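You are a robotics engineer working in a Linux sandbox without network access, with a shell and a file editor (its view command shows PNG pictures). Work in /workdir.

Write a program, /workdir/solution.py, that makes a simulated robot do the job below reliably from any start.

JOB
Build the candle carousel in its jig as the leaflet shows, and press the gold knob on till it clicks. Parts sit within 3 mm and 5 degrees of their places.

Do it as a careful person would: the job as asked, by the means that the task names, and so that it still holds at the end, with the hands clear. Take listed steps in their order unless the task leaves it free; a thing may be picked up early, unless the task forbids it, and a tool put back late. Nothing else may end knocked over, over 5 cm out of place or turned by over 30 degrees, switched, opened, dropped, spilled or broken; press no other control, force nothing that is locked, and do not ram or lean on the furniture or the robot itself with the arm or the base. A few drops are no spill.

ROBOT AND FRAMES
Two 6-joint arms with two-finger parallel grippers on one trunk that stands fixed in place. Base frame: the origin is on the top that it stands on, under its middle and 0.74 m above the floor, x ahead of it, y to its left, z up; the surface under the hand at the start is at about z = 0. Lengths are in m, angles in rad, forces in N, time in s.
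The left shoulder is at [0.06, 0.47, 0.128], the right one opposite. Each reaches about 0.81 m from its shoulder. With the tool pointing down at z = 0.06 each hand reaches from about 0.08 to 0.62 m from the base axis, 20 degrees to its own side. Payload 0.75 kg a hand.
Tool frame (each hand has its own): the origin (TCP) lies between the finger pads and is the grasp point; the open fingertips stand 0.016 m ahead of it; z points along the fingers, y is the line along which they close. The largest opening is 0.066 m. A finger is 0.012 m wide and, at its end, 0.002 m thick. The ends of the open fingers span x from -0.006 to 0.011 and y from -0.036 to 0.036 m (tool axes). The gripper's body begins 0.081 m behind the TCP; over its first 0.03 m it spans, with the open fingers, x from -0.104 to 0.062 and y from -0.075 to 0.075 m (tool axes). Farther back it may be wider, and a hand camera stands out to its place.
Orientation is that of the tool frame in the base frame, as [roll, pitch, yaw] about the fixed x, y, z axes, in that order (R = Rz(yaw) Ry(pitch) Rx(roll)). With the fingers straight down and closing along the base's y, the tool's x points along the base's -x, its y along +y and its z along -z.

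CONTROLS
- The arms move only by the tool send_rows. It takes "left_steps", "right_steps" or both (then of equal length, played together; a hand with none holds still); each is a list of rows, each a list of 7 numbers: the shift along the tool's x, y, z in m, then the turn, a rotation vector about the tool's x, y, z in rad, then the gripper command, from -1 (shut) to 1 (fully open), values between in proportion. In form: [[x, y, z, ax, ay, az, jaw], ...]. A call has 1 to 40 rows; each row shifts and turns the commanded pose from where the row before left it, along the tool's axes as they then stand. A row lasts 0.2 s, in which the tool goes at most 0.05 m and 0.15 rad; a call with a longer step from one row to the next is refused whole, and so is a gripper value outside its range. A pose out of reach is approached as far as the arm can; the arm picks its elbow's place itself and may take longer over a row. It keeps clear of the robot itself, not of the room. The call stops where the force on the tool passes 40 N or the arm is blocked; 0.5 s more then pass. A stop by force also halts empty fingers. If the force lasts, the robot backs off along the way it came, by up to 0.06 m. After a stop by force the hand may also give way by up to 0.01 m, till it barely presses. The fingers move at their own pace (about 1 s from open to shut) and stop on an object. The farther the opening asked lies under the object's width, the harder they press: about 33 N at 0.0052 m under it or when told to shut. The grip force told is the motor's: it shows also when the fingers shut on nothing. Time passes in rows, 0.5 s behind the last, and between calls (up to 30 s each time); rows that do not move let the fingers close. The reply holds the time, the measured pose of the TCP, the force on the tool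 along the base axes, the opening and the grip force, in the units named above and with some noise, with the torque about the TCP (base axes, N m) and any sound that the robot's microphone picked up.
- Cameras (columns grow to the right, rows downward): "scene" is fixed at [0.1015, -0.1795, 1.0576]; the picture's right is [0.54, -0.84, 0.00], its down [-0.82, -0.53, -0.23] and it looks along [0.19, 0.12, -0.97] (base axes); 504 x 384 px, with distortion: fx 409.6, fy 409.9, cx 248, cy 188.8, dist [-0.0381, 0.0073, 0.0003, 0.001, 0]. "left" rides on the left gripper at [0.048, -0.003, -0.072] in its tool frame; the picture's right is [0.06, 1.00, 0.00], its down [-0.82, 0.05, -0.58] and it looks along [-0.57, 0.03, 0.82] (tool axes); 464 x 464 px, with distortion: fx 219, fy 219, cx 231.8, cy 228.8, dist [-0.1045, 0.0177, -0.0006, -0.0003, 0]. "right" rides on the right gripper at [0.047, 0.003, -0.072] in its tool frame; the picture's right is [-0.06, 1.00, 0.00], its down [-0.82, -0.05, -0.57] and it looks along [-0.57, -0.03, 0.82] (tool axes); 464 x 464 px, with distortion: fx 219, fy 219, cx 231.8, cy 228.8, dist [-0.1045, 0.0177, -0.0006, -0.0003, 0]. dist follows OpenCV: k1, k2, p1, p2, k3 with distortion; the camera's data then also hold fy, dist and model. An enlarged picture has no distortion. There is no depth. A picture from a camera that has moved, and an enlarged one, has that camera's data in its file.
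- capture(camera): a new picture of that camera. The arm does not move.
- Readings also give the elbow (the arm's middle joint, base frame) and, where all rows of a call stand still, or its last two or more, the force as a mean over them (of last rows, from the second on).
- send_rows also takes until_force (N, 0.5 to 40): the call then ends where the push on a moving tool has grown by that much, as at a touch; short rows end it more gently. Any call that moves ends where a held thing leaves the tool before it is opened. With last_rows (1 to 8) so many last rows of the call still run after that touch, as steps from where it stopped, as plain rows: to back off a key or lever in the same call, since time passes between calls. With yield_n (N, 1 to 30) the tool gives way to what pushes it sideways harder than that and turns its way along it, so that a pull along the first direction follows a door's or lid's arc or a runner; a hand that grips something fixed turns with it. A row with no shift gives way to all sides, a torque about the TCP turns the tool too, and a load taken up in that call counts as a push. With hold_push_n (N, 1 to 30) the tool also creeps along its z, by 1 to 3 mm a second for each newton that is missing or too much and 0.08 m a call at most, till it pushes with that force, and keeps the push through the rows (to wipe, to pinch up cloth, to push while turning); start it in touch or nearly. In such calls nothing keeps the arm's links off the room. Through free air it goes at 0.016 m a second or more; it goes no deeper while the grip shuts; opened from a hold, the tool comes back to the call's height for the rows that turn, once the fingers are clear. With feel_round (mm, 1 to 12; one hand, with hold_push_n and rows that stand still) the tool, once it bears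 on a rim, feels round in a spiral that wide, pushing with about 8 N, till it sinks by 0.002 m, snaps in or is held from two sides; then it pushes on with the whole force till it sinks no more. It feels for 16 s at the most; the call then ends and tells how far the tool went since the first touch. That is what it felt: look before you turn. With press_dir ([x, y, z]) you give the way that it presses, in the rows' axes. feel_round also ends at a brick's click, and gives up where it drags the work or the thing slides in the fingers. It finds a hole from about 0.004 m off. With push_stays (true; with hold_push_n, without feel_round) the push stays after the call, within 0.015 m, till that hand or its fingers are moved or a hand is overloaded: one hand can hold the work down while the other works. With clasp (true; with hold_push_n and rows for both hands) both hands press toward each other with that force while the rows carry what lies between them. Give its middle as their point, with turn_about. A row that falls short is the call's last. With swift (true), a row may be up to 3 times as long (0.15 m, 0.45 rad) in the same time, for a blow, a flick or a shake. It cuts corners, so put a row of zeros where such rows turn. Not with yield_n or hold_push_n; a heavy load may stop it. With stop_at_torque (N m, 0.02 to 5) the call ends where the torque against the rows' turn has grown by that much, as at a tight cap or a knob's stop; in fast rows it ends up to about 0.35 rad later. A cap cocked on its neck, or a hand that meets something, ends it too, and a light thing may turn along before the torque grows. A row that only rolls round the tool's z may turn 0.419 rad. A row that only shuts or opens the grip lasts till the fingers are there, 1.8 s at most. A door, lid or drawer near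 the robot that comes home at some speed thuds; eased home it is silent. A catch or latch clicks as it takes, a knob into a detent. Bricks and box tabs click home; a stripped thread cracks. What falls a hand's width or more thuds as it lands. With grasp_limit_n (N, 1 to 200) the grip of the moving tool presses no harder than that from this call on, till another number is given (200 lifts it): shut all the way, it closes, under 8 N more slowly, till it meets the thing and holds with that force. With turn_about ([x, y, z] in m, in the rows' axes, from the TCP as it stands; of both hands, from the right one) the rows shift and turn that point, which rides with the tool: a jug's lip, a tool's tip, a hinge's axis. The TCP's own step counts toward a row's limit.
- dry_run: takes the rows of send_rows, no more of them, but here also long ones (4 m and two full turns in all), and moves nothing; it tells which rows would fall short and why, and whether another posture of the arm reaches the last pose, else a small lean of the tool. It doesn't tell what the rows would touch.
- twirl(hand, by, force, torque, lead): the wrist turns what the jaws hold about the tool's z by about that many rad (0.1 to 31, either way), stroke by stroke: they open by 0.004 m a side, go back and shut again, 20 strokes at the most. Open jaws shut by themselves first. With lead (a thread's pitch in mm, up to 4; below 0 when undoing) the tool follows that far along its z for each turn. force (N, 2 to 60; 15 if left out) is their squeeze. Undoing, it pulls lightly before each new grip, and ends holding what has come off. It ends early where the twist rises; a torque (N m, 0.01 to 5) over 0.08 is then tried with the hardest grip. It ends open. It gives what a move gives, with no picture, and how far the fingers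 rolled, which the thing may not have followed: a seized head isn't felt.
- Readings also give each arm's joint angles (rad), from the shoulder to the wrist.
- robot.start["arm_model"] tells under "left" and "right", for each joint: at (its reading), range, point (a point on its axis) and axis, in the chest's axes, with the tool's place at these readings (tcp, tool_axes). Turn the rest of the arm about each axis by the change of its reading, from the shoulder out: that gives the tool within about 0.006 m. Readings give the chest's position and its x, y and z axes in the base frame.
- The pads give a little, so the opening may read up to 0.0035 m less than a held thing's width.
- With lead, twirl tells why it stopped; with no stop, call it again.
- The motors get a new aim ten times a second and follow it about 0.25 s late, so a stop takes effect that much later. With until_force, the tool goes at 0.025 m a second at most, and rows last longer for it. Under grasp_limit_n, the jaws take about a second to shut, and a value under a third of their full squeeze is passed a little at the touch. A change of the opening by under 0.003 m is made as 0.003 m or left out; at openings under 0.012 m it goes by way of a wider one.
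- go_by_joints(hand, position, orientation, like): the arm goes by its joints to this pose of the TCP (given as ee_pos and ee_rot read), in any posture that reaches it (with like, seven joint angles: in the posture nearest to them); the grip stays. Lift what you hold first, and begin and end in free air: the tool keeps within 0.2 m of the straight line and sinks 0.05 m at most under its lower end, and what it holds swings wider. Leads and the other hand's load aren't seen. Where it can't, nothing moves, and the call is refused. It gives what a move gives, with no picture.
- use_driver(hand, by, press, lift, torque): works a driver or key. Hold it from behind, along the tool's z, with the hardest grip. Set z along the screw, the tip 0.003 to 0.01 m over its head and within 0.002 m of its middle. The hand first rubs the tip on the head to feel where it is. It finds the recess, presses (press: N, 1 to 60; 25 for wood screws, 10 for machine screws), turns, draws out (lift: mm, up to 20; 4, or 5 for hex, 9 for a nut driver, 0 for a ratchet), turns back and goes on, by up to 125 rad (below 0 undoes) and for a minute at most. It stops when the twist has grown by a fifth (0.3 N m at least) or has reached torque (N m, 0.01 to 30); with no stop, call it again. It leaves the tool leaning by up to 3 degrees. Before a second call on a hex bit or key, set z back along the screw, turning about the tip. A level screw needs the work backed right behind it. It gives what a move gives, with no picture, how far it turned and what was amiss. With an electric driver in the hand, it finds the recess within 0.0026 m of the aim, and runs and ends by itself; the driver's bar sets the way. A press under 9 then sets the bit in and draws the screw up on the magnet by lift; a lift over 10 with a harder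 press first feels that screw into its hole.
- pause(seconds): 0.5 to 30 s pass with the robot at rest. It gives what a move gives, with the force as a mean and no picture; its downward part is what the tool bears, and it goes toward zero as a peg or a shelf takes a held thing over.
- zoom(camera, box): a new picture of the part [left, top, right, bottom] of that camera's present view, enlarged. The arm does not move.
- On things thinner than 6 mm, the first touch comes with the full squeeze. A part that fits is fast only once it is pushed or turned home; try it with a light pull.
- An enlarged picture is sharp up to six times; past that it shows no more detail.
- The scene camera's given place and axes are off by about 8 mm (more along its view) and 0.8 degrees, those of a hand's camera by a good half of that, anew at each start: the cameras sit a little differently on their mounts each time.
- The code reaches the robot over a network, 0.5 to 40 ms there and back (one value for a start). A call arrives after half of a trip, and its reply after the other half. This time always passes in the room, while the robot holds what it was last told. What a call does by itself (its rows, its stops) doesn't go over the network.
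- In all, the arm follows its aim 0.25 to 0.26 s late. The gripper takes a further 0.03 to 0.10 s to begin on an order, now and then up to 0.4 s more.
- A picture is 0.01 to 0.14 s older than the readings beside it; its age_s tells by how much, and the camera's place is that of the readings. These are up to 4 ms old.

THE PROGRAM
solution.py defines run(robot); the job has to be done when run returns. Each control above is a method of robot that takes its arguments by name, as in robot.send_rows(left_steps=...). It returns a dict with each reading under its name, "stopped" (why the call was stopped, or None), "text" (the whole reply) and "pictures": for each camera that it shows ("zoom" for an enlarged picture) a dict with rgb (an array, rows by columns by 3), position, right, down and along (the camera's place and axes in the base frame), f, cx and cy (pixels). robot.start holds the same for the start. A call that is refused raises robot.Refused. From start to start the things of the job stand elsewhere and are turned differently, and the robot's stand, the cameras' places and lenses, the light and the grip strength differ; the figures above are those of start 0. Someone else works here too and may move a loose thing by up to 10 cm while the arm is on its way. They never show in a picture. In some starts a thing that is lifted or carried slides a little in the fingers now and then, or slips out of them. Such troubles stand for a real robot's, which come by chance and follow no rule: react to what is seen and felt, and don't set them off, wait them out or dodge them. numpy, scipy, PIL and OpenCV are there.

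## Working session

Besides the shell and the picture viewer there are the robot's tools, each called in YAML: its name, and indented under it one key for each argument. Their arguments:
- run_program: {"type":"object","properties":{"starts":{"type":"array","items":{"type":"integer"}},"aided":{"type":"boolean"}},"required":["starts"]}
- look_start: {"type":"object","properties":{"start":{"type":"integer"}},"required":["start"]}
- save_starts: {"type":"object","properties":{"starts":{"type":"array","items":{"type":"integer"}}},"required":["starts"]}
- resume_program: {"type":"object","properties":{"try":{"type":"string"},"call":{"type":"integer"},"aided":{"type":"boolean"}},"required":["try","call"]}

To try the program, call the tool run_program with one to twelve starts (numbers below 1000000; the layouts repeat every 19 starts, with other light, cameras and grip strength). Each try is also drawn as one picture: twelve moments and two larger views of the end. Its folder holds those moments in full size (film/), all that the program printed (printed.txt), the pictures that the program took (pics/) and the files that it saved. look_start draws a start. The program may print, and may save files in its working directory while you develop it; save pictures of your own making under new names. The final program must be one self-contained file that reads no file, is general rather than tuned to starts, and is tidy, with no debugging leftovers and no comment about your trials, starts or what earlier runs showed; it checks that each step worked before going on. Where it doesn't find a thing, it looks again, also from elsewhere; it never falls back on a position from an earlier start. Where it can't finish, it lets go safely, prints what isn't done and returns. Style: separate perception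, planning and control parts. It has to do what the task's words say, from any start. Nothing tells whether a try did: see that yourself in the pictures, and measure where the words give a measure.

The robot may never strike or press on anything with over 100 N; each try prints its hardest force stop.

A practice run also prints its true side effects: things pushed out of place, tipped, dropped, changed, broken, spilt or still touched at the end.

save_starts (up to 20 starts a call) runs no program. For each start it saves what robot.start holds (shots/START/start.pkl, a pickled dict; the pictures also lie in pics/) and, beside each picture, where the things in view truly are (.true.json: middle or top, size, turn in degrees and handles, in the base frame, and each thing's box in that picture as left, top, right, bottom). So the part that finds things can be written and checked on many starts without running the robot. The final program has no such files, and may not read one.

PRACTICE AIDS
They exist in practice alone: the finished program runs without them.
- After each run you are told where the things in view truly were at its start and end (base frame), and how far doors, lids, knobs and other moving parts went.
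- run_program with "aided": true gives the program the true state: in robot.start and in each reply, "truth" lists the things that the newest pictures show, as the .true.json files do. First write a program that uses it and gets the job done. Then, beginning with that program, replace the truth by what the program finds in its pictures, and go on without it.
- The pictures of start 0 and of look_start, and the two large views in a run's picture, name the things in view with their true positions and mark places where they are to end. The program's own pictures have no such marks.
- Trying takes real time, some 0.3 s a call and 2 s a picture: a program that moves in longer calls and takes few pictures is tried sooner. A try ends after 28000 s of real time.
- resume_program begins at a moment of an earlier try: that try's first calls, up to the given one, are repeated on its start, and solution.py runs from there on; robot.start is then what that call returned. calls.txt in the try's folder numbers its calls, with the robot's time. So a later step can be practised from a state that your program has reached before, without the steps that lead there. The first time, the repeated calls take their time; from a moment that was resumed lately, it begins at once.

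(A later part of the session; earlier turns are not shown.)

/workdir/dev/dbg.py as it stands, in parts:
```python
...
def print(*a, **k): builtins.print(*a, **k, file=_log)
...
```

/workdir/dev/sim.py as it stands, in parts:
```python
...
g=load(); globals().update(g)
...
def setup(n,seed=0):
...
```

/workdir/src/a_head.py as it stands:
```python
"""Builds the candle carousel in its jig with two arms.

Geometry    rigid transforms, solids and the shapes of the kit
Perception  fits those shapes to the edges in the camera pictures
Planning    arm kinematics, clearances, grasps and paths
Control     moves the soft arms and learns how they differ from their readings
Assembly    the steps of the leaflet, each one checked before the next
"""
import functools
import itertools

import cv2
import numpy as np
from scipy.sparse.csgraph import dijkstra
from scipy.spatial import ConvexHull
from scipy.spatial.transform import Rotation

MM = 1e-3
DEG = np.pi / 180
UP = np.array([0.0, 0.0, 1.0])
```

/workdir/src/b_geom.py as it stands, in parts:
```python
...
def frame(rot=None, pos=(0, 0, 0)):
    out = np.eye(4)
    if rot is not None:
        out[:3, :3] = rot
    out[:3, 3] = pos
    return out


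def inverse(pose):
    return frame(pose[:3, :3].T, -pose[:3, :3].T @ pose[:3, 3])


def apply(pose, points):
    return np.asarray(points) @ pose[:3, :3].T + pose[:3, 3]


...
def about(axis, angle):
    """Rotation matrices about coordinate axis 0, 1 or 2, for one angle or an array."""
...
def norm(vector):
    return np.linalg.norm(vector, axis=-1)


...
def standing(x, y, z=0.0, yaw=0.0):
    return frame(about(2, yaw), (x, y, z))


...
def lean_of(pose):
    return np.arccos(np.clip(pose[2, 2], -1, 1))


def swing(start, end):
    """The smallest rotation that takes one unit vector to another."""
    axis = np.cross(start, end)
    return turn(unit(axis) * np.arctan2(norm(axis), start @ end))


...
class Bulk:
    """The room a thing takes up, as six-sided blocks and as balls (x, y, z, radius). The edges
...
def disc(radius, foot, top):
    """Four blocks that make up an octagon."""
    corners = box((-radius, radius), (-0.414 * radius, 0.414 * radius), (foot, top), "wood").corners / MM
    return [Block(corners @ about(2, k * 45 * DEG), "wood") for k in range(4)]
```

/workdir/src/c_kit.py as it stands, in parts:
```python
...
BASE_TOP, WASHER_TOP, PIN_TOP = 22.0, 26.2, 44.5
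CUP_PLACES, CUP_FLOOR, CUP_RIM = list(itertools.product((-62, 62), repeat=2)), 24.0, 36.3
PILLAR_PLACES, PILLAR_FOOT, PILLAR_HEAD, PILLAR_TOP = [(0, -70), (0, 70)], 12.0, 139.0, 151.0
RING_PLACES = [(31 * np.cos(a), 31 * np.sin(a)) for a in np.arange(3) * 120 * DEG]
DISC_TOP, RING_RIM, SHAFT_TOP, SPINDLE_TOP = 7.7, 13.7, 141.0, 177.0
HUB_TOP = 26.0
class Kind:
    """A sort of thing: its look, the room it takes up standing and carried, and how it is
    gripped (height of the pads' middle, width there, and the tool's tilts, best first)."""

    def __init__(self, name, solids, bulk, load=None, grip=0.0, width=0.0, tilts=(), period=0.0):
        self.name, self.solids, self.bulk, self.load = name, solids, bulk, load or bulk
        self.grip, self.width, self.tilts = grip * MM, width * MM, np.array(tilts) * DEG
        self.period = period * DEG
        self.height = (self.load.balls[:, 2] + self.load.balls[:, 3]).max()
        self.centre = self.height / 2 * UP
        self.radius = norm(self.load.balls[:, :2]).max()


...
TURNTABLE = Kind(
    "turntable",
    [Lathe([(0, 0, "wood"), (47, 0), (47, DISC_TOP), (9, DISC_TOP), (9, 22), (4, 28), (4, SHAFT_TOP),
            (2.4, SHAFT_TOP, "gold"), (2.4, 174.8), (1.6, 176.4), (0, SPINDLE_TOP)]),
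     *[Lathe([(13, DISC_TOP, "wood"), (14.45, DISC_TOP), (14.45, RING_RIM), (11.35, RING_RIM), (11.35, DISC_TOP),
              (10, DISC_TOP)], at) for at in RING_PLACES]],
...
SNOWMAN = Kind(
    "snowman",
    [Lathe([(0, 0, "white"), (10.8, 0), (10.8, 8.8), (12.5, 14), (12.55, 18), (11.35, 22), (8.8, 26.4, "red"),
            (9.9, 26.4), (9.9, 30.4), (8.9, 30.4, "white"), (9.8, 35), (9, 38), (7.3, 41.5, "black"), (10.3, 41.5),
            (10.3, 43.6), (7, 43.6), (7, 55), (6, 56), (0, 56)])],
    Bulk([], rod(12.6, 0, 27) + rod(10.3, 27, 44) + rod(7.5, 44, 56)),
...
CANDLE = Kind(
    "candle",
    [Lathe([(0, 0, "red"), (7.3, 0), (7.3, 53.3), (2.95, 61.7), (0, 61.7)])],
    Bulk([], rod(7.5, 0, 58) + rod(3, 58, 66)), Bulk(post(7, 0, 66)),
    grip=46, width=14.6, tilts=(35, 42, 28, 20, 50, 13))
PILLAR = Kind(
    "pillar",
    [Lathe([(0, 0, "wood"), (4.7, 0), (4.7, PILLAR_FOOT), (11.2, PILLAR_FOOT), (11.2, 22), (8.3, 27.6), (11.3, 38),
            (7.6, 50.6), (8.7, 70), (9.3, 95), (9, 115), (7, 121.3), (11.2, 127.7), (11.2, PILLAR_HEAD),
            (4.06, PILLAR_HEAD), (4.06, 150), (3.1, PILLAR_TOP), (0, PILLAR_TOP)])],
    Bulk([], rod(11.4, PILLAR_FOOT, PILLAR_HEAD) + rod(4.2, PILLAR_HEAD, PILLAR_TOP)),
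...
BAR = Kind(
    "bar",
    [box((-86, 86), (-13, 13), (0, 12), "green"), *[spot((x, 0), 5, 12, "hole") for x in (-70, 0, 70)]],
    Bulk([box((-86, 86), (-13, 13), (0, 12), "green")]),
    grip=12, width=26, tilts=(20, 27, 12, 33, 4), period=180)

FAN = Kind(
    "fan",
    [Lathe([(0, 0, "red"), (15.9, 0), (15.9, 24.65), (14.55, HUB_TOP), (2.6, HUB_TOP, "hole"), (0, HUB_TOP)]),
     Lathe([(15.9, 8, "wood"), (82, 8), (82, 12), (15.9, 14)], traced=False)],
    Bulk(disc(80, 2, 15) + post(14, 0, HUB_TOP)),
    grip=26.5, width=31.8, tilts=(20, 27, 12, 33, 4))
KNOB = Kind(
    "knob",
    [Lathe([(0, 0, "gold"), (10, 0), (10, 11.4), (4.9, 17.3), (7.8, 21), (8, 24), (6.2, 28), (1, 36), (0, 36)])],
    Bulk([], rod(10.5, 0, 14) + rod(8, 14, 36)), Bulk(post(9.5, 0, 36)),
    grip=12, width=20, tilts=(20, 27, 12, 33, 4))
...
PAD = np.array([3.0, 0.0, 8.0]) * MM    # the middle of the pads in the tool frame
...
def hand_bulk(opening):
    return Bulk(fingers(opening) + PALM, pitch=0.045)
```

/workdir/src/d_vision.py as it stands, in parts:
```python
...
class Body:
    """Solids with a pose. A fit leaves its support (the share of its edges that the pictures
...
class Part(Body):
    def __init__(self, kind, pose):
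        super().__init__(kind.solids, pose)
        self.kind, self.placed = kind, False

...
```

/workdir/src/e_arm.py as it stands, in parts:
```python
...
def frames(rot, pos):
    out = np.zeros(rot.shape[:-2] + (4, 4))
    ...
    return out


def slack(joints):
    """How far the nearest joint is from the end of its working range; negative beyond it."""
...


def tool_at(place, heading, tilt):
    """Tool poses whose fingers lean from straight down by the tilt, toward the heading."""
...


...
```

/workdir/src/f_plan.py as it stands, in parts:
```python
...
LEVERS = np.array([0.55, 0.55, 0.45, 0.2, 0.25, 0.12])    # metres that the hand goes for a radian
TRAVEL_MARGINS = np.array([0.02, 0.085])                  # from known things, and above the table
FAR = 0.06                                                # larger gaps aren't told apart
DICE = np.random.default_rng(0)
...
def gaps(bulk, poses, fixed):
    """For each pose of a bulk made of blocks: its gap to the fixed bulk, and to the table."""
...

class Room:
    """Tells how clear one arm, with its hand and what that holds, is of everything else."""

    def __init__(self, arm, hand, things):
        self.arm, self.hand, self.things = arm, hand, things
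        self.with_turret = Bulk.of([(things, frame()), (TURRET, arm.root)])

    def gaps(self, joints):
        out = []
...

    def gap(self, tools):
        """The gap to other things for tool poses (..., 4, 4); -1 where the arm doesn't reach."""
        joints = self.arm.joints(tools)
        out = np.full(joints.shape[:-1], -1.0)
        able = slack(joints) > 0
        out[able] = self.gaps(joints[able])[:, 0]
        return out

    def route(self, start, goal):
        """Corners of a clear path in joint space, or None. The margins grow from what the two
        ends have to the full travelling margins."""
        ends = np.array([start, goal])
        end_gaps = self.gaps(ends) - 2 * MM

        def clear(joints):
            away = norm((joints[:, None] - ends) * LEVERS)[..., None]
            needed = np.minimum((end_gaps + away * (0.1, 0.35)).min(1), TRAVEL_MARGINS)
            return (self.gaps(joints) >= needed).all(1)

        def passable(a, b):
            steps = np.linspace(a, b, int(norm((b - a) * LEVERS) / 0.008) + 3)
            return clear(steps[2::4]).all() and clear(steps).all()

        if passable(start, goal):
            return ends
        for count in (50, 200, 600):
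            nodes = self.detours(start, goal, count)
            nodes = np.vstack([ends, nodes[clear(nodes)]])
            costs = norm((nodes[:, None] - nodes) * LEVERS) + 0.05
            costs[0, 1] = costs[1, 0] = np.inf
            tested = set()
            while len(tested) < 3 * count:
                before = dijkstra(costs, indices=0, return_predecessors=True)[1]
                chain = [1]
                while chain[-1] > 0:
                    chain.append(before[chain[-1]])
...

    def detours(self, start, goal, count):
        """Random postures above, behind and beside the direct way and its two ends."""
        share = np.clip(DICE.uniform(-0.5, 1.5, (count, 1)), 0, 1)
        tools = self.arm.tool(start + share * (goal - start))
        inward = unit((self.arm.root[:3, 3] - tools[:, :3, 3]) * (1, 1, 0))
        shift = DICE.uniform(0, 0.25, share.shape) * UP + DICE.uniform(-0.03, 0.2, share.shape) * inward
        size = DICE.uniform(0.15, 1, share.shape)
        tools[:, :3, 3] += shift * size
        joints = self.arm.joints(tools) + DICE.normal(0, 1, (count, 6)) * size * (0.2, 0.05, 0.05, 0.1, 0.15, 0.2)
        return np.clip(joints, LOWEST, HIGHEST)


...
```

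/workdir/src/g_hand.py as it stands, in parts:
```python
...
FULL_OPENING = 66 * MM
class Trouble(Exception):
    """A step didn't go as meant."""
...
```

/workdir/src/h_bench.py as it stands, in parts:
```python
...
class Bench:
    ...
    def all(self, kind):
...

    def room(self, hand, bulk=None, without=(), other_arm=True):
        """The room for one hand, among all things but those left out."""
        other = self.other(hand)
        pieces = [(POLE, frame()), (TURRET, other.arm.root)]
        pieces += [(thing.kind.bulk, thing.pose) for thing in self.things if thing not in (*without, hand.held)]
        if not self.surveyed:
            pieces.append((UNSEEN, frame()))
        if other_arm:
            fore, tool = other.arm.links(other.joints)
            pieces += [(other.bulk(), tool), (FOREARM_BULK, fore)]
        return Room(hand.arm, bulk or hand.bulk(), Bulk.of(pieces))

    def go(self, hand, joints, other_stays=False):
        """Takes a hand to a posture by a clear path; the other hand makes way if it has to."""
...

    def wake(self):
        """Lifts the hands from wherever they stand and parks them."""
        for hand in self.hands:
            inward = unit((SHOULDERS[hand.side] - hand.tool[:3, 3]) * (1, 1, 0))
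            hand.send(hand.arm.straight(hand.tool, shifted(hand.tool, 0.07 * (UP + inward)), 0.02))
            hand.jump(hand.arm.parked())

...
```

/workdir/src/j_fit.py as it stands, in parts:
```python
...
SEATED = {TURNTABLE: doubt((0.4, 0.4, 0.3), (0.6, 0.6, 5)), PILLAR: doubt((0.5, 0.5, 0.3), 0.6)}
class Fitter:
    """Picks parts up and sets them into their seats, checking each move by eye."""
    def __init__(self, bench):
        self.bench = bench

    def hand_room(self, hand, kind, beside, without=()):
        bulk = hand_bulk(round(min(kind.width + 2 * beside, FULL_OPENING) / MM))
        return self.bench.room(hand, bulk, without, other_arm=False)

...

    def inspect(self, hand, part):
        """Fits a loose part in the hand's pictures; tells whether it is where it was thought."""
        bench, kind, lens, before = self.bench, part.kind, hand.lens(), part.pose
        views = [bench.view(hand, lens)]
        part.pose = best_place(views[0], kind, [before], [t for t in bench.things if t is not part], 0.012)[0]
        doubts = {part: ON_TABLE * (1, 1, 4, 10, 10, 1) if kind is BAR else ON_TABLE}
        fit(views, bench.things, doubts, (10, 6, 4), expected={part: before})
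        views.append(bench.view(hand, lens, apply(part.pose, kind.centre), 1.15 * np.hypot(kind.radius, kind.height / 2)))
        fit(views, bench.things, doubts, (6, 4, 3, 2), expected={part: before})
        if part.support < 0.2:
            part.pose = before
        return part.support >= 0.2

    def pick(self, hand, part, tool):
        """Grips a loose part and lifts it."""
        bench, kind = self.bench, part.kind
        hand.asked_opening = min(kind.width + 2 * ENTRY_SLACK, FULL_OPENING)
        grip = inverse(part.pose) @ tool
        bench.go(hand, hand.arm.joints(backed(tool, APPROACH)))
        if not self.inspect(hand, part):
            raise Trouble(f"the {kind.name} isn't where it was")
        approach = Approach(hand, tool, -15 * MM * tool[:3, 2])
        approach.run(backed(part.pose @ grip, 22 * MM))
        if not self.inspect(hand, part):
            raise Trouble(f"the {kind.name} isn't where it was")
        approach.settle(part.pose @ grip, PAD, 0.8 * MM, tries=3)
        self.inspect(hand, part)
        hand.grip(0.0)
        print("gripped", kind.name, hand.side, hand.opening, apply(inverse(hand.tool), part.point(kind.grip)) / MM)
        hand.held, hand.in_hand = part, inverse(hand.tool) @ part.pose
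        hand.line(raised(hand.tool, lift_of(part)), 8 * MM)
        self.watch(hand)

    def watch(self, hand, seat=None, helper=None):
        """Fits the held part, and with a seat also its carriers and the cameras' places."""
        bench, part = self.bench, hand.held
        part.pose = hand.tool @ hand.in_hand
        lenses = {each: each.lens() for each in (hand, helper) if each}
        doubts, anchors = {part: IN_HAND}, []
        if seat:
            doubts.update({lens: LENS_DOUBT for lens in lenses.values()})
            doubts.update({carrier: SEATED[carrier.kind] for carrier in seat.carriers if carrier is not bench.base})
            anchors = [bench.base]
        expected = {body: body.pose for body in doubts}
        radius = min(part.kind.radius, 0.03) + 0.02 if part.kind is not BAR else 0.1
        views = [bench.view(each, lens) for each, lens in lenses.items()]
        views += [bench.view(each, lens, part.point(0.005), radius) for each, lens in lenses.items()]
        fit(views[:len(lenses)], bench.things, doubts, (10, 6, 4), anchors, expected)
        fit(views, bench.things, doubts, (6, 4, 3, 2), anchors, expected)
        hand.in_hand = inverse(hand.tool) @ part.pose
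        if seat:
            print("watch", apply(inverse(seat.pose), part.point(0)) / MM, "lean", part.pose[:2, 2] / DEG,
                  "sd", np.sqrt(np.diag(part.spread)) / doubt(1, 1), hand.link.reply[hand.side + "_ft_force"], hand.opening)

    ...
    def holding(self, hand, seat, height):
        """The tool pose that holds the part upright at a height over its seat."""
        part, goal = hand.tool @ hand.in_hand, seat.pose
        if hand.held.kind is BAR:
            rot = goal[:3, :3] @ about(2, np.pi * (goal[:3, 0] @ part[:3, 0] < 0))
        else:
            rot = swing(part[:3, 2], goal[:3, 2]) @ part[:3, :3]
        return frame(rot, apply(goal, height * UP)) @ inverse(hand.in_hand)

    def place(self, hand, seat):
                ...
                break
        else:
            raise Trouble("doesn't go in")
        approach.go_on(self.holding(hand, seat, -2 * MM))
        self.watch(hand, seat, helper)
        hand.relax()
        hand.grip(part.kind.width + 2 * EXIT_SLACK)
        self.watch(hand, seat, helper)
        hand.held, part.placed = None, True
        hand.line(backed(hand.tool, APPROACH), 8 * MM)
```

```bash
cd /workdir; cat > src/f_seats.py <<'EOF'
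# ======================================================================================
# Planning: grips and seats
# ======================================================================================

HEADINGS = np.arange(0, 360, 7.5) * DEG
APPROACH = 45 * MM       # the hand comes and goes by this much along its fingers
HOVER = 22 * MM          # a part waits this high over its seat's mouth
ENTRY_SLACK = 9 * MM     # room beside each finger on the way in
EXIT_SLACK = 4 * MM      # and on the way out
LEAST_GAP = 3.5 * MM

Move = collections.namedtuple("Move", "hand part tool seat")


class Seat:
    """Where a part belongs: on its carrier, or midway between two. On its way down it passes
    gates, each given as its height over the seat and the play there (mm); the first is the mouth."""

    def __init__(self, carriers, place, gates):
        self.carriers, self.place, self.gates = carriers, np.array(place) * MM, np.array(gates) * MM
        self.mouth = self.gates[0, 0]

    @property
    def pose(self):
        points = [apply(carrier.pose, self.place) for carrier in self.carriers]
        if len(points) == 1:
            return frame(self.carriers[0].pose[:3, :3], points[0])
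        span = points[1] - points[0]
        return standing(*np.mean(points, 0), np.arctan2(span[1], span[0]))

    def pose_for(self, kind, pose, height=0.0):
        """The nearest to a part's pose that is upright at this height over the seat."""
        seat = self.pose
        if kind is BAR:
            rot = seat[:3, :3] @ about(2, np.pi * (seat[:3, 0] @ pose[:3, 0] < 0))
        else:
            rot = swing(pose[:3, 2], seat[:3, 2]) @ pose[:3, :3]
        return frame(rot, apply(seat, height * UP))

    def offset(self, part):
        """How far the part's foot is beside where it belongs, and how high above it."""
        wanted = self.pose_for(part.kind, part.pose)
        local = apply(inverse(wanted) @ part.pose, part.kind.feet) - part.kind.feet
        return norm(local[:, :2]).max(), local[:, 2].max()

    def holds(self, part):
        beside, above = self.offset(part)
        return beside < 2.5 * MM and abs(above) < 2 * MM and lean_of(inverse(self.pose) @ part.pose) < 3.5 * DEG


class Spot(Seat):
    """A free place on the table, where a part can be set down for a new grip."""

    def __init__(self, pose):
        super().__init__([Body([], pose)], (0, 0, 0), [(0, 4)])


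def backed(tools, distance):
    return tools @ frame(pos=(0, 0, -distance))


def raised(tools, height):
    return frame(pos=(0, 0, height)) @ tools


def grips_on(kind):
    """Tool poses in the frame of a part that they grip, each with how much it is liked."""
    shifts = (0, -25 * MM, 25 * MM) if kind is BAR else (0,)
    return [(tool_at((shift, 0, kind.grip), 0.0, tilt) @ frame(pos=-PAD), -0.3 * rank - 20 * abs(shift))
            for rank, tilt in enumerate(kind.tilts) for shift in shifts]


def turns_of(kind):
    """The turns about its axis under which a part is gripped and seated alike."""
    return frames(about(2, np.array([0, np.pi]) if kind is BAR else HEADINGS), 0)


def lift_of(kind):
    """How high a part is lifted straight up: clear of a rack, a seat or low neighbours."""
    return 30 * MM if kind in (PILLAR, TURNTABLE) else 45 * MM


class Planner:
    """Chooses which hand takes which part to which seat, and with what grip."""

    def __init__(self, bench):
        self.bench = bench
        self.whim = 0.0    # how much chance has a say; raised when a plan has failed

    def room(self, hand, kind, beside, without=()):
        bulk = hand_bulk(round(min(kind.width + 2 * beside, FULL_OPENING) / MM))
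        return self.bench.room(hand, bulk, without, other_arm=False)

    def easiest(self, room, stages):
        """The merit and the first stage of the alternative that does best at its worst stage
        (tool poses by stage and alternative). Room to spare and an easy posture count."""
        joints = room.arm.joints(np.array(stages))
        spare = slack(joints).min(0)
        gap = np.where(spare > 0, FAR, -1.0)
        for stage in joints:
            able = gap > LEAST_GAP
            gap[able] = np.minimum(gap[able], (room.gaps(stage[able]) * (1, 4)).min(1))
        merit = (np.minimum(gap, 0.016) / 0.008 + np.minimum(spare, 0.25) / 0.2 - 0.4 * np.abs(joints[0, :, 3])
                 - 0.1 * np.abs(joints[0, :, 5]) + DICE.normal(0, self.whim, len(gap)))
        merit[gap <= LEAST_GAP] = -np.inf
        return merit.max(), stages[0][merit.argmax()]

    def picking(self, room, part, grip):
        tools = part.pose @ turns_of(part.kind) @ grip
        return self.easiest(room, [tools, backed(tools, APPROACH / 2), backed(tools, APPROACH),
                                   raised(tools, lift_of(part.kind))])

    def placing(self, room, kind, seat, grip):
        tools = seat.pose @ turns_of(kind) @ grip
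        return self.easiest(room, [tools, raised(tools, seat.mouth / 2), raised(tools, seat.mouth + HOVER),
                                   backed(tools, APPROACH / 2), backed(tools, APPROACH)])

    def ways_to_pick(self, parts, keys):
        """For each key (hand, number of the grip) that works: its merit, part and tool pose."""
        kind, ways = parts[0].kind, {}
        for hand, part in itertools.product(self.bench.hands, parts):
            room = self.room(hand, kind, ENTRY_SLACK, [part])
            for number, (grip, liking) in enumerate(grips_on(kind)):
                if (hand, number) in keys:
                    merit, tool = self.picking(room, part, grip)
                    if merit + liking > ways.get((hand, number), [-np.inf])[0]:
                        ways[hand, number] = merit + liking, part, tool
        return ways

    def ways_to_place(self, kind, seats, keys):
        """For each key that works: its merit and seat."""
        ways = {}
        for hand in self.bench.hands:
            room = self.room(hand, kind, EXIT_SLACK)
            for seat, (number, (grip, _)) in itertools.product(seats, enumerate(grips_on(kind))):
                if (hand, number) in keys:
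                    merit = self.placing(room, kind, seat, grip)[0]
                    if merit > ways.get((hand, number), [-np.inf])[0]:
                        ways[hand, number] = merit, seat
        return ways

    def move(self, parts, seats):
        """The next move: straight to a seat, or else to a spot from where a seat can be reached."""
        kind = parts[0].kind
        keys = list(itertools.product(self.bench.hands, range(len(grips_on(kind)))))
        picks, placings = self.ways_to_pick(parts, keys), self.ways_to_place(kind, seats, keys)
        if picks and placings and not picks.keys() & placings.keys():
            placings = self.relay(kind, picks, placings)
        both = [key for key in picks if key in placings]
        if not both:
            raise Trouble(f"no hand can take a {kind.name} to its place")
        key = max(both, key=lambda key: picks[key][0] + placings[key][0])
        return Move(key[0], *picks[key][1:], placings[key][1])

    def relay(self, kind, picks, placings):
        """Ways to set a part down on the spot that suits both the first and the second grip best."""
        found = []
        for spot in self.bench.free_spots(kind)[:80]:
            onward = self.ways_to_pick([Part(kind, spot.pose)], placings)
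            down = self.ways_to_place(kind, [spot], picks) if onward else None
            if down:
                found.append((min(max(way[0] for way in ways.values()) for ways in (onward, down)), down))
            if len(found) >= 6:
                break
        return max(found, key=lambda pair: pair[0])[1] if found else {}
EOF
sed -i 's/^import functools/import collections\nimport functools/' src/a_head.py
python3 - <<'EOF'
s=open('/workdir/src/c_kit.py').read()
s=s.replace('''    gripped (height of the pads' middle, width there, and the tool's tilts, best first)."""

    def __init__(self, name, solids, bulk, load=None, grip=0.0, width=0.0, tilts=(), period=0.0):''','''    gripped (height of the pads' middle, width there, and the tool's tilts, best first). Its
    feet are the points that have to meet its seat."""

    def __init__(self, name, solids, bulk, load=None, grip=0.0, width=0.0, tilts=(), period=0.0, feet=(0,)):''')
s=s.replace("        self.period = period * DEG\n","        self.period, self.feet = period * DEG, np.outer(feet, (MM, 0, 0))\n")
s=s.replace("tilts=(20, 27, 12, 33, 4), period=180)","tilts=(20, 27, 12, 33, 4), period=180, feet=(-35, 0, 35))")
open('/workdir/src/c_kit.py','w').write(s)
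s=open('/workdir/src/h_bench.py').read()
s=s.replace('''    def wake(self):''','''    def free_spots(self, kind):
        """Bare places on the table with room for a part, those between the two arms first."""
        places = np.c_[DICE.uniform(0.14, 0.52, 600), DICE.uniform(-0.4, 0.4, 600), np.zeros(600)]
        poses = frames(about(2, DICE.uniform(0, np.pi, 600)), places)
        outline = kind.load if kind is BAR else Bulk(disc(kind.radius / MM, 0, kind.height / MM))
        fixed = self.room(self.hands[0], other_arm=False).with_turret
        poses = poses[gaps(outline, poses, fixed)[:, 0] > 0.025]
        poses = np.array([pose for pose in poses if self.bare(apply(pose, outline.balls[:, :3]))]).reshape(-1, 4, 4)
        return [Spot(pose) for pose in poses[np.argsort(norm(poses[:, :3, 3] - (0.25, 0, 0)))]]

    def bare(self, points):
        return True

    def wake(self):''')
open('/workdir/src/h_bench.py','w').write(s)
s=open('/workdir/src/j_fit.py').read()
a=s.index('    def hand_room(');b=s.index('    def inspect(')
s=s[:a]+s[b:]
s=s.replace("        self.bench = bench\n","        self.bench, self.planner = bench, Planner(bench)\n")
s=s.replace("lift_of(part)","lift_of(kind)")
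a=s.index('        part, goal = hand.tool @ hand.in_hand');b=s.index('        part.pose = hand.tool @ hand.in_hand\n        helper')
s=s[:a]+'''        return seat.pose_for(hand.held.kind, hand.tool @ hand.in_hand, height) @ inverse(hand.in_hand)

    def place(self, hand, seat):
        bench, part = self.bench, hand.held
        merit, tool = self.planner.placing(self.planner.room(hand, part.kind, EXIT_SLACK), part.kind, seat, inverse(hand.in_hand))
        if merit == -np.inf:
            raise Trouble("no way to seat")
        bench.go(hand, hand.arm.joints(raised(tool, seat.mouth + HOVER)))
'''+s[b:]
s=s.replace("hand.held, part.placed = None, True","hand.held, part.placed = None, not isinstance(seat, Spot)")
s=s.replace("for carrier in seat.carriers if carrier is not bench.base})","for carrier in seat.carriers if getattr(carrier, 'kind', None) in SEATED})")
open('/workdir/src/j_fit.py','w').write(s)
EOF
cat > src/k_job.py <<'EOF'
# ======================================================================================
# Assembly: the steps of the leaflet
# ======================================================================================

def leaflet_steps(bench):
    """Each step as a kind of part and its seats, made once the steps before it are done."""
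    base = bench.base
    yield TURNTABLE, [Seat([base], (0, 0, WASHER_TOP), [(PIN_TOP - WASHER_TOP, 1.0)])]
    turntable, = bench.seated(TURNTABLE)
    yield SNOWMAN, [Seat([turntable], (*at, DISC_TOP), [(RING_RIM - DISC_TOP, 0.5)]) for at in RING_PLACES]
    yield CANDLE, [Seat([base], (*at, CUP_FLOOR), [(CUP_RIM - CUP_FLOOR, 0.4)]) for at in CUP_PLACES]
    yield PILLAR, [Seat([base], (*at, BASE_TOP - PILLAR_FOOT), [(PILLAR_FOOT, 0.5)]) for at in PILLAR_PLACES]
    above_pillars = WASHER_TOP - (BASE_TOP - PILLAR_FOOT + PILLAR_HEAD)
    yield BAR, [Seat(bench.seated(PILLAR), (0, 0, PILLAR_HEAD),
                     [(above_pillars + SPINDLE_TOP, 1.5), (above_pillars + SHAFT_TOP, 0.7), (PILLAR_TOP - PILLAR_HEAD, 0.8)])]
    yield FAN, [Seat([turntable], (0, 0, SHAFT_TOP), [(SPINDLE_TOP - SHAFT_TOP, 0.8)])]
    yield KNOB, [Seat([turntable], (0, 0, SHAFT_TOP + HUB_TOP), [(SPINDLE_TOP - SHAFT_TOP - HUB_TOP, 0.8)])]
EOF
python3 - <<'EOF'
s=open('/workdir/src/h_bench.py').read()
s=s.replace('''    def room(self, hand, bulk''','''    def seated(self, kind):
        return [part for part in self.all(kind) if part.placed]

    def loose(self, kind):
        return [part for part in self.all(kind) if not part.placed]

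    def room(self, hand, bulk''')
open('/workdir/src/h_bench.py','w').write(s)
EOF
cat >> dev/sim.py <<'EOF'
g['print']=lambda *a,**k:None
def _inspect(s,hand,part): return True
def _watch(s,hand,seat=None,helper=None): hand.held.pose=hand.tool@hand.in_hand
Fitter.inspect=_inspect; Fitter.watch=_watch
def trial(n,seed):
    robot,b=setup(n,seed); f=Fitter(b); out=[]; t0=time.time()
    ph=f.post_helper
    def post(hand,seat):
        r=ph(hand,seat)
        if r is None: out.append('nohelp')
        return r
    f.post_helper=post
    try:
        for kind,seats in leaflet_steps(b):
            while seats:
                m=f.planner.move(b.loose(kind),seats); robot.wmin[m.hand.side]=kind.width-.001
                out.append(kind.name[:2]+m.hand.side[0].upper()+f'{180-lean_of(m.tool)/DEG:.0f}'+('*' if isinstance(m.seat,Spot) else ''))
                f.pick(m.hand,m.part,m.tool); f.place(m.hand,m.seat); m.part.pose=m.seat.pose_for(kind,m.part.pose)
                if m.seat in seats: seats.remove(m.seat)
                if len(out)>40: raise Trouble('loop')
    except Trouble as e: out.append('FAIL '+str(e)+' @'+'/'.join(x.name for x in traceback.extract_tb(e.__traceback__)[1:]))
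    print(n,seed,f'{time.time()-t0:.0f}s {robot.t:.0f}s',' '.join(out),flush=True)
if __name__=='__main__':
    for a in sys.argv[1:]: trial(*map(int,(a+':0').split(':')[:2]))
EOF
cd dev; export OMP_NUM_THREADS=1 OPENBLAS_NUM_THREADS=1; (timeout 550 python3 sim.py 0 2 4 6 8 10 12 14 16 18 > /tmp/a.txt 2>&1 & timeout 550 python3 sim.py 1 3 5 7 9 11 13 15 17 > /tmp/b.txt 2>&1; wait); cat /tmp/a.txt /tmp/b.txt
```

```text
0 0 16s 560s tuL45 snR38 snL38 snR38 caR35 caR35 caR35 caR35 piR35 piL42 baL12* baR20 faR20 knR12
2 0 14s 438s tuL45 snR38 snR38 snL38 caR35 caR35 caR35 caR13 piR42 piL35 baL20 faR20 knL27* FAIL no clear way for the left arm @pick/go
4 0 10s 58s tuR35 snR45 FAIL no clear way for the right arm @place/go
6 0 15s 479s tuR45 snL38 snR38 snL45 caR35 caR35 caR35 caR13 piR42 piL35 baL20 faR20 knR12
8 0 9s 557s tuR45 snR38 snL38 snL45 caR35 caR35 caR35 caR20 piL35 piL35 baL20 faR20 knR12* knL12
10 0 21s 552s tuL45 snR38 snL38 snL38 caR35 caR35 caR35 caR50 piL35 piL35 baL20 faR20 knR20* knL12
12 0 13s 454s tuR45 snR38 snR45 snL38 caR35 caR35 caR35 caR13 piR42 piL35 baL20 faR20 knR12 FAIL no clear way for the right arm @pick/go
14 0 6s 533s tuL45 snL38 snL45 snR45 caR35 caR35 caR35 caR20 piL35 piL35 baL20 faR20 knR20* knL12
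16 0 7s 543s tuR45 snR38 snR45 snL45 caR35 caR35 caR35 caR20 piL35 piL35 baL20 faR20 knR20* knL12
18 0 32s 514s tuL45 snL45 snR38 snL45 caR35 caR35 caR35 caR35 piR35 piL35 baR33 faR20 knR12
1 0 10s 588s tuL35 snL45 snL38 snR45 caR35 caR35 caR35 caR35* caL20 piL35 piL35 baL12 faR20 knR27* knL12
3 0 8s 506s tuL45 snR45 snL45 snL38 caR35 caR35 caR35 caR20 piL35 piL35 baL20 faR20 knR20* knL12
5 0 7s 508s tuR45 snL38 snL38 snR45 caR35 caR35 caR35 caR20 piL35 piL35 baL12 faR20 knL12
7 0 7s 518s tuL45 snL38 snR38 snL45 caR35 caR35 caR35 caR35 piL35 piR35 baL27 faR20 knR4
9 0 7s 502s tuR45 snR38 snL38 snR38 caR35 caR35 caR35 caR20 piL35 piL35 baL20 faR20 knL12
11 0 13s 531s tuL45 snL38 snR38 snL45 caR35 caR35 caR35 caR35 piL35 piR35 baL12* baR20 faR20 knR4 FAIL no clear way for the right arm @pick/go
13 0 11s 471s tuR35 snL38 snR38 snL45 caR35 caR35 caR35 caR35 piR42 piL35 baL27 faR20 knR4 FAIL no clear way for the right arm @pick/go
15 0 42s 518s tuR35 snR38 snR45 snR45 caR35 caR35 caR35 caR35 piL35 nohelp piR35 baL12* baR20 faR20 knR12 FAIL no clear way for the right arm @pick/go
17 0 7s 542s tuL35 snR38 snL38 snL45 caR35 caR35 caR35 caR20 piL35 piL35 baL20 faR20 knR20* knL12
```

```bash
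cd /workdir/dev; cat > s2.py <<'EOF'
from sim import *
_r=Room.route
def route(s,a,b):
    r=_r(s,a,b)
    if r is None:
        print('ends',s.gaps(np.array([a,b]))*1e3,a,b,s.arm.tool(b)[:3,3])
        for q in (a,b):
            T=s.arm.tool(q); Q=s.arm.joints(np.array([raised(T,z) for z in np.arange(0,.16,.02)])); print('  up',s.gaps(Q)[:,0]*1e3,slack(Q))
    return r
Room.route=route
for a in sys.argv[1:]: trial(*map(int,(a+':0').split(':')[:2]))
EOF
export OMP_NUM_THREADS=1 OPENBLAS_NUM_THREADS=1; (timeout 550 python3 s2.py 0 2 4 12 > /tmp/a.txt 2>&1 & timeout 550 python3 s2.py 11 13 15 > /tmp/b.txt 2>&1; wait); cat /tmp/a.txt /tmp/b.txt | cut -c1-250
```

```text
ends [[44.82 78.63]
 [22.28 67.14]] [ 1.51 -0.12  2.47 -1.24  1.    2.16] [ 0.75  0.66  1.18  0.31  0.71 -0.58] [ 0.5  -0.    0.08]
  up [44.82 52.51 60.   54.82 46.02 41.38 41.55 42.98] [0.28 0.31 0.34 0.38 0.42 0.47 0.49 0.49]
  up [22.28 24.49 31.69 29.49 29.49 15.38 13.83 18.99] [0.41 0.46 0.48 0.49 0.5  0.5  0.49 0.4 ]
0 0 16s 560s tuL45 snR38 snL38 snR38 caR35 caR35 caR35 caR35 piR35 piL42 baL12* baR20 faR20 knR12
ends [[ 60.   240.28]
 [ 20.36  42.96]] [-1.47 -0.23  2.13  1.48  0.79 -1.73] [-0.78  0.8   0.97  0.07  0.85  0.01] [0.51 0.02 0.06]
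  up [60.   49.51 49.52 50.24 54.01 53.65 60.   60.  ] [0.49 0.51 0.52 0.52 0.52 0.52 0.52 0.52]
  up [20.36 11.77  9.03 14.82 14.82 23.1  28.82 40.74] [ 0.3   0.31  0.33  0.33  0.33  0.29  0.17 -0.06]
ends [[ 60.   240.28]
 [ 20.36  42.96]] [-1.47 -0.23  2.13  1.48  0.79 -1.73] [-0.78  0.8   0.97  0.07  0.85  0.01] [0.51 0.02 0.06]
  up [60. 60. 60. 60. 60. 60. 60. 60.] [0.49 0.51 0.52 0.52 0.52 0.52 0.52 0.52]
  up [20.36 11.77  9.03 14.82 14.82 23.1  28.82 40.74] [ 0.3   0.31  0.33  0.33  0.33  0.29  0.17 -0.06]
2 0 14s 438s tuL45 snR38 snR38 snL38 caR35 caR35 caR35 caR13 piR42 piL35 baL20 faR20 knL27* FAIL no clear way for the left arm @pick/go
ends [[34.66 44.99]
 [10.5  61.9 ]] [ 1.39  0.69  1.2  -0.65  0.69  1.  ] [ 0.42  0.35  1.7   0.75  1.46 -2.16] [ 0.35 -0.2   0.11]
  up [34.66 34.67 36.97 45.97 60.   60.   60.   60.  ] [0.39 0.43 0.45 0.47 0.48 0.48 0.48 0.44]
  up [10.5 15.5 15.5 15.5 15.5 15.5 15.5 16.9] [0.56 0.51 0.47 0.42 0.38 0.33 0.28 0.24]
4 0 9s 58s tuR35 snR45 FAIL no clear way for the right arm @place/go
ends [[ 25.8  225.17]
 [ 10.39  47.67]] [ 1.02  0.25  1.2   0.02  1.33 -0.03] [ 0.79  0.7   1.04 -0.08  1.21  0.47] [ 0.48 -0.08  0.06]
  up [25.8 44.6 60.  60.  60.  60.  60.  60. ] [ 0.69  0.61  0.54  0.45  0.36  0.23 -0.19 -0.19]
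  up [10.39 -4.94  1.88  5.   12.64 23.57 30.07 31.09] [0.4  0.42 0.43 0.43 0.43 0.36 0.24 0.08]
ends [[ 25.8  225.17]
 [ 10.39  47.67]] [ 1.02  0.25  1.2   0.02  1.33 -0.03] [ 0.79  0.7   1.04 -0.08  1.21  0.47] [ 0.48 -0.08  0.06]
  up [25.8 44.6 60.  60.  60.  60.  60.  60. ] [ 0.69  0.61  0.54  0.45  0.36  0.23 -0.19 -0.19]
  up [10.39 -4.94  1.88  5.   12.64 23.57 30.07 31.09] [0.4  0.42 0.43 0.43 0.43 0.36 0.24 0.08]
12 0 17s 462s tuR45 snR38 snR45 snL38 caR35 caR35 caR35 caR13 piR42 piL35 baL20 faR20 knR12 FAIL no clear way for the right arm @pick/go
ends [[18.07 95.45]
 [53.17 71.33]] [ 0.61  0.77  0.89  0.65  1.67 -1.84] [ 1.69  0.08  2.31 -1.13  1.06  2.29] [ 0.18 -0.15  0.09]
  up [18.07 20.92 12.14  5.15  0.28  7.22 12.58 18.11] [ 0.33  0.3   0.25  0.18  0.11 -0.06 -0.17 -0.17]
  up [53.17 60.   60.   60.   60.   60.   60.   60.  ] [0.31 0.31 0.31 0.31 0.32 0.32 0.32 0.32]
ends [[ 25.78 225.13]
 [ 10.55  49.2 ]] [ 0.91 -0.02  1.58  0.02  1.22  0.15] [0.64 0.59 1.26 0.03 1.23 0.59] [ 0.47 -0.17  0.07]
  up [25.78 44.58 60.   60.   60.   60.   60.   60.  ] [0.8  0.73 0.66 0.59 0.52 0.44 0.36 0.27]
  up [10.55 -3.07 -1.29  8.24 24.55 30.8  41.7  45.09] [0.51 0.53 0.55 0.56 0.55 0.48 0.41 0.33]
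ends [[ 25.78 225.13]
 [ 10.55  49.2 ]] [ 0.91 -0.02  1.58  0.02  1.22  0.15] [0.64 0.59 1.26 0.03 1.23 0.59] [ 0.47 -0.17  0.07]
  up [25.78 44.58 60.   60.   60.   60.   60.   60.  ] [0.8  0.73 0.66 0.59 0.52 0.44 0.36 0.27]
  up [10.55 -3.07 -1.29  8.24 24.55 30.8  41.7  45.09] [0.51 0.53 0.55 0.56 0.55 0.48 0.41 0.33]
11 0 24s 522s tuL45 snL38 snR38 snL45 caR35 caR35 caR35 caR35 piL35 piR35 baL12* baR20 faR20 knR4 FAIL no clear way for the right arm @pick/go
ends [[ 25.69 225.11]
 [  8.32  49.2 ]] [ 0.94  0.11  1.43 -0.03  1.2  -0.  ] [ 0.74  0.71  1.04 -0.07  1.29  0.93] [ 0.46 -0.1   0.07]
  up [25.69 44.49 60.   60.   60.   60.   60.   60.  ] [0.82 0.75 0.68 0.61 0.53 0.45 0.36 0.25]
  up [ 8.32 -9.08 -9.94  8.24 19.22 23.95 30.91 31.16] [0.39 0.4  0.41 0.42 0.41 0.35 0.23 0.06]
ends [[ 25.69 225.11]
 [  8.32  49.2 ]] [ 0.94  0.11  1.43 -0.03  1.2  -0.  ] [ 0.74  0.71  1.04 -0.07  1.29  0.93] [ 0.46 -0.1   0.07]
  up [25.69 44.49 60.   60.   60.   60.   60.   60.  ] [0.82 0.75 0.68 0.61 0.53 0.45 0.36 0.25]
  up [ 8.32 -9.08 -9.94  8.24 19.22 23.95 30.91 31.16] [0.39 0.4  0.41 0.42 0.41 0.35 0.23 0.06]
13 0 16s 482s tuR35 snL38 snR38 snL45 caR35 caR35 caR35 caR35 piR42 piL35 baL27 faR20 knR4 FAIL no clear way for the right arm @pick/go
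ends [[ 25.71 225.06]
 [  9.46  47.67]] [ 0.83 -0.16  1.76  0.04  1.2   0.03] [0.71 0.52 1.42 0.   1.02 0.26] [ 0.46 -0.14  0.06]
  up [25.71 44.5  60.   60.   60.   60.   60.   60.  ] [0.82 0.75 0.68 0.62 0.55 0.47 0.4  0.32]
  up [ 9.46 -1.65 -8.5  -2.15 16.19 23.25 33.42 33.42] [0.58 0.61 0.62 0.64 0.65 0.66 0.64 0.57]
ends [[ 25.71 225.06]
 [  9.46  47.67]] [ 0.83 -0.16  1.76  0.04  1.2   0.03] [0.71 0.52 1.42 0.   1.02 0.26] [ 0.46 -0.14  0.06]
  up [25.71 44.5  60.   60.   60.   60.   60.   60.  ] [0.82 0.75 0.68 0.62 0.55 0.47 0.4  0.32]
  up [ 9.46 -1.65 -8.5  -2.15 16.19 23.25 33.42 33.42] [0.58 0.61 0.62 0.64 0.65 0.66 0.64 0.57]
15 0 14s 533s tuR35 snR38 snR45 snR45 caR35 caR35 caR35 caR35 piL35 piR35 baL12* baR20 faR20 knR12 FAIL no clear way for the right arm @pick/go
```

```bash
cd /workdir; python3 - <<'EOF'
s=open('src/f_plan.py').read()
a=s.index('    def route(self');b=s.index('    def detours(')
s=s[:a]+'''    def route(self, start, goal):
        """Corners of a clear path in joint space, or None. The margins grow from what the two
        ends have to the full travelling margins; more slowly, if there is no other way."""
        ends = np.array([start, goal])
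        end_gaps = self.gaps(ends) - 2 * MM
        for count, share in ((0, 1), (50, 1), (200, 1), (200, 0.6), (500, 0.35)):
            least = np.minimum(end_gaps, np.maximum(share * end_gaps, 3 * MM))

            def clear(joints):
                away = norm((joints[:, None] - ends) * LEVERS)[..., None]
                needed = np.minimum((least + away * share * (0.1, 0.35)).min(1), TRAVEL_MARGINS)
                return (self.gaps(joints) >= needed).all(1)

            nodes = self.detours(start, goal, count)
            corners = shortest_chain(np.vstack([ends, nodes[clear(nodes)]]), clear)
            if corners is not None:
                return corners
        return None

'''+s[b:]
s=s.replace('''class Room:''','''def shortest_chain(nodes, clear):
    """The shortest way from the first posture to the second by way of others; or None. Only
    the legs of the best way so far are tested."""
    costs, tested = norm((nodes[:, None] - nodes) * LEVERS) + 0.05, set()
    while len(tested) < 3 * len(nodes):
        before = dijkstra(costs, indices=0, return_predecessors=True)[1]
        chain = [1]
        while chain[-1] > 0:
            chain.append(before[chain[-1]])
        if chain[-1] < 0:
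            return None
        for leg in {tuple(sorted(pair)) for pair in zip(chain, chain[1:])} - tested:
            tested.add(leg)
            steps = np.linspace(*nodes[list(leg)], int((costs[leg] - 0.05) / 0.008) + 3)
            if not (clear(steps[2::4]).all() and clear(steps).all()):
                costs[leg] = costs[leg[::-1]] = np.inf
                break
        else:
            return nodes[chain[::-1]]
    return None


class Room:''')
s=s.replace('''        size = DICE.uniform(0.15, 1, share.shape)''','''        size = DICE.uniform(0.3, 1, share.shape) ** 2''')
a=s.index('    def gap(self, tools)');b=s.index('    def route(self')
s=s[:a]+s[b:]
open('src/f_plan.py','w').write(s)

s=open('src/f_seats.py').read()
s=s.replace('''    def __init__(self, bench):
        self.bench = bench
''','''    def __init__(self, bench, least_gap=LEAST_GAP):
        self.bench, self.least_gap = bench, least_gap
''')
s=s.replace('''            able = gap > LEAST_GAP
            gap[able] = np.minimum(gap[able], (room.gaps(stage[able]) * (1, 4)).min(1))''','''            able = gap > self.least_gap
            beside, below = room.gaps(stage[able]).T
            gap[able] = np.minimum(gap[able], np.where(below > MM, beside, 0))''')
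s=s.replace("merit[gap <= LEAST_GAP]","merit[gap <= self.least_gap]")
s=s.replace('''        return self.easiest(room, [tools, backed(tools, APPROACH / 2), backed(tools, APPROACH),
                                   raised(tools, lift_of(part.kind))])''','''        return self.easiest(room, [tools, backed(tools, APPROACH), raised(tools, 70 * MM), raised(tools, 35 * MM),
                                   backed(tools, APPROACH / 2), raised(backed(tools, APPROACH), 25 * MM)])''')
a=s.index('    def move(self')
s=s[:a]+'''    def keys(self, kind):
        return list(itertools.product(self.bench.hands, range(len(grips_on(kind)))))

    def move(self, parts, seats):
        """The next move: straight to a seat, or else to a spot from where a seat can be reached."""
        kind = parts[0].kind
        picks, placings = self.ways_to_pick(parts, self.keys(kind)), self.ways_to_place(kind, seats, self.keys(kind))
        move = self.best(picks, placings) or self.relay(kind, picks, placings, self)
        if not move:
            raise Trouble(f"no hand can take a {kind.name} to its place")
        return move

    @staticmethod
    def best(picks, placings):
        both = [key for key in picks if key in placings]
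        if not both:
            return None
        key = max(both, key=lambda key: picks[key][0] + placings[key][0])
        return Move(key[0], *picks[key][1:], placings[key][1])

    def relay(self, kind, picks, placings, later):
        """A move to the spot that best suits both the first grip and the second, which the
        later planner judges; or None."""
        found = []
        for spot in later.bench.free_spots(kind)[:100] if picks and placings else ():
            onward = later.ways_to_pick([Part(kind, spot.pose)], placings)
            down = self.ways_to_place(kind, [spot], picks) if onward else None
            if down:
                found.append((min(max(way[0] for way in ways.values()) for ways in (onward, down)), down))
            if len(found) >= 6:
                break
        return self.best(picks, max(found, key=lambda pair: pair[0])[1]) if found else None

    def move_aside(self, kind):
        """If the carousel, as it grows, would hem this kind's part in: a move to a better spot."""
        future = copy.copy(self.bench)
        future.things = list(self.bench.things)
        for earlier, seats in leaflet_steps(future):
            if earlier is kind:
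                break
            future.things += [Part(earlier, seat.pose, placed=True) for seat in seats]
        later, parts, keys = Planner(future, 15 * MM), self.bench.loose(kind), self.keys(kind)
        if not parts or later.ways_to_pick(parts, keys):
            return None
        return self.relay(kind, self.ways_to_pick(parts, keys), Planner(future).ways_to_place(kind, seats, keys), later)
'''
k=open('src/k_job.py').read(); i=k.index('def leaflet_steps')
s=s.replace("def backed(tools",k[i:].rstrip()+"\n\n\ndef backed(tools")
open('src/f_seats.py','w').write(s)
open('src/k_job.py','w').write(k[:i])
s=open('src/d_vision.py').read()
s=s.replace('''    def __init__(self, kind, pose):
        super().__init__(kind.solids, pose)
        self.kind, self.placed = kind, False''','''    def __init__(self, kind, pose, placed=False):
        super().__init__(kind.solids, pose)
        self.kind, self.placed = kind, placed''')
open('src/d_vision.py','w').write(s)
s=open('dev/sim.py').read()
s=s.replace('''    try:
        for kind,seats''','''    try:
        for kind in (KNOB,FAN,BAR):
            m=f.planner.move_aside(kind)
            if m:
                robot.wmin[m.hand.side]=kind.width-.001; out.append(kind.name[:2]+m.hand.side[0].upper()+'>')
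                f.pick(m.hand,m.part,m.tool); f.place(m.hand,m.seat); m.part.pose=m.seat.pose_for(kind,m.part.pose)
        for kind,seats''')
s=s.replace("+f'{180-lean_of(m.tool)/DEG:.0f}'","")
s=s.replace("    print(n,seed,","    out=[o for o in out if len(o)>3]\n    print(n,seed,")
open('dev/sim.py','w').write(s)
EOF
sed -i 's/^import functools/import copy\nimport functools/' src/a_head.py
cd dev; export OMP_NUM_THREADS=1 OPENBLAS_NUM_THREADS=1; (timeout 570 python3 sim.py {0,2,4,6,8,10,12,14,16,18}{:0,:1} > /tmp/a.txt 2>&1 & timeout 570 python3 sim.py {1,3,5,7,9,11,13,15,17}{:0,:1} > /tmp/b.txt 2>&1; wait); cat /tmp/a.txt /tmp/b.txt | cut -c1-200 | paste - -
```

```text
0 0 22s 132s FAIL no clear way for the right arm @pick/go	0 1 21s 171s FAIL no clear way for the right arm @place/go
2 0 6s 87s FAIL no clear way for the right arm @place/go	2 1 57s 447s nohelp knL* FAIL no clear way for the left arm @place/go
4 0 6s 55s FAIL no clear way for the right arm @place/go	4 1 10s 84s FAIL no clear way for the right arm @place/go
6 0 17s 123s FAIL no clear way for the left arm @pick/go	6 1 5s 102s FAIL no clear way for the left arm @place/go
8 0 31s 507s nohelp knR*	8 1 20s 145s FAIL no clear way for the left arm @place/go
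10 0 72s 465s nohelp knR* FAIL no clear way for the right arm @place/go	10 1 7s 79s FAIL no clear way for the left arm @place/go
12 0 7s 117s knR> FAIL no clear way for the right arm @place/go	12 1 29s 401s FAIL no clear way for the left arm @place/go
14 0 12s 59s FAIL no clear way for the left arm @place/go	14 1 8s 125s FAIL no clear way for the left arm @place/go
16 0 21s 487s knR* FAIL no clear way for the right arm @place/go	16 1 12s 221s FAIL no clear way for the right arm @place/go
18 0 20s 102s nohelp FAIL no clear way for the right arm @place/go	18 1 12s 101s FAIL no clear way for the right arm @place/go
1 0 7s 11s FAIL no clear way for the left arm @place/go	1 1 7s 12s FAIL no clear way for the left arm @place/go
3 0 11s 52s FAIL no clear way for the right arm @place/go	3 1 65s 506s nohelp nohelp knR*
5 0 11s 57s FAIL no clear way for the left arm @place/go	5 1 13s 42s FAIL no clear way for the left arm @pick/go
7 0 13s 59s knR> FAIL no clear way for the left arm @place/go	7 1 12s 51s knR> FAIL no clear way for the left arm @place/go
9 0 12s 516s knL>	9 1 38s 504s knL> nohelp
11 0 13s 107s knR> FAIL no clear way for the right arm @pick/go	11 1 13s 76s FAIL no clear way for the right arm @pick/go
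13 0 10s 55s knR> baL> FAIL no clear way for the left arm @place/go	13 1 6s 54s knR> baL> FAIL no clear way for the left arm @place/go
15 0 16s 132s knR> FAIL no clear way for the right arm @place/go	15 1 32s 176s FAIL no clear way for the right arm @place/go
17 0 13s 209s FAIL no clear way for the right arm @place/go	17 1 7s 52s FAIL no clear way for the left arm @place/go
```

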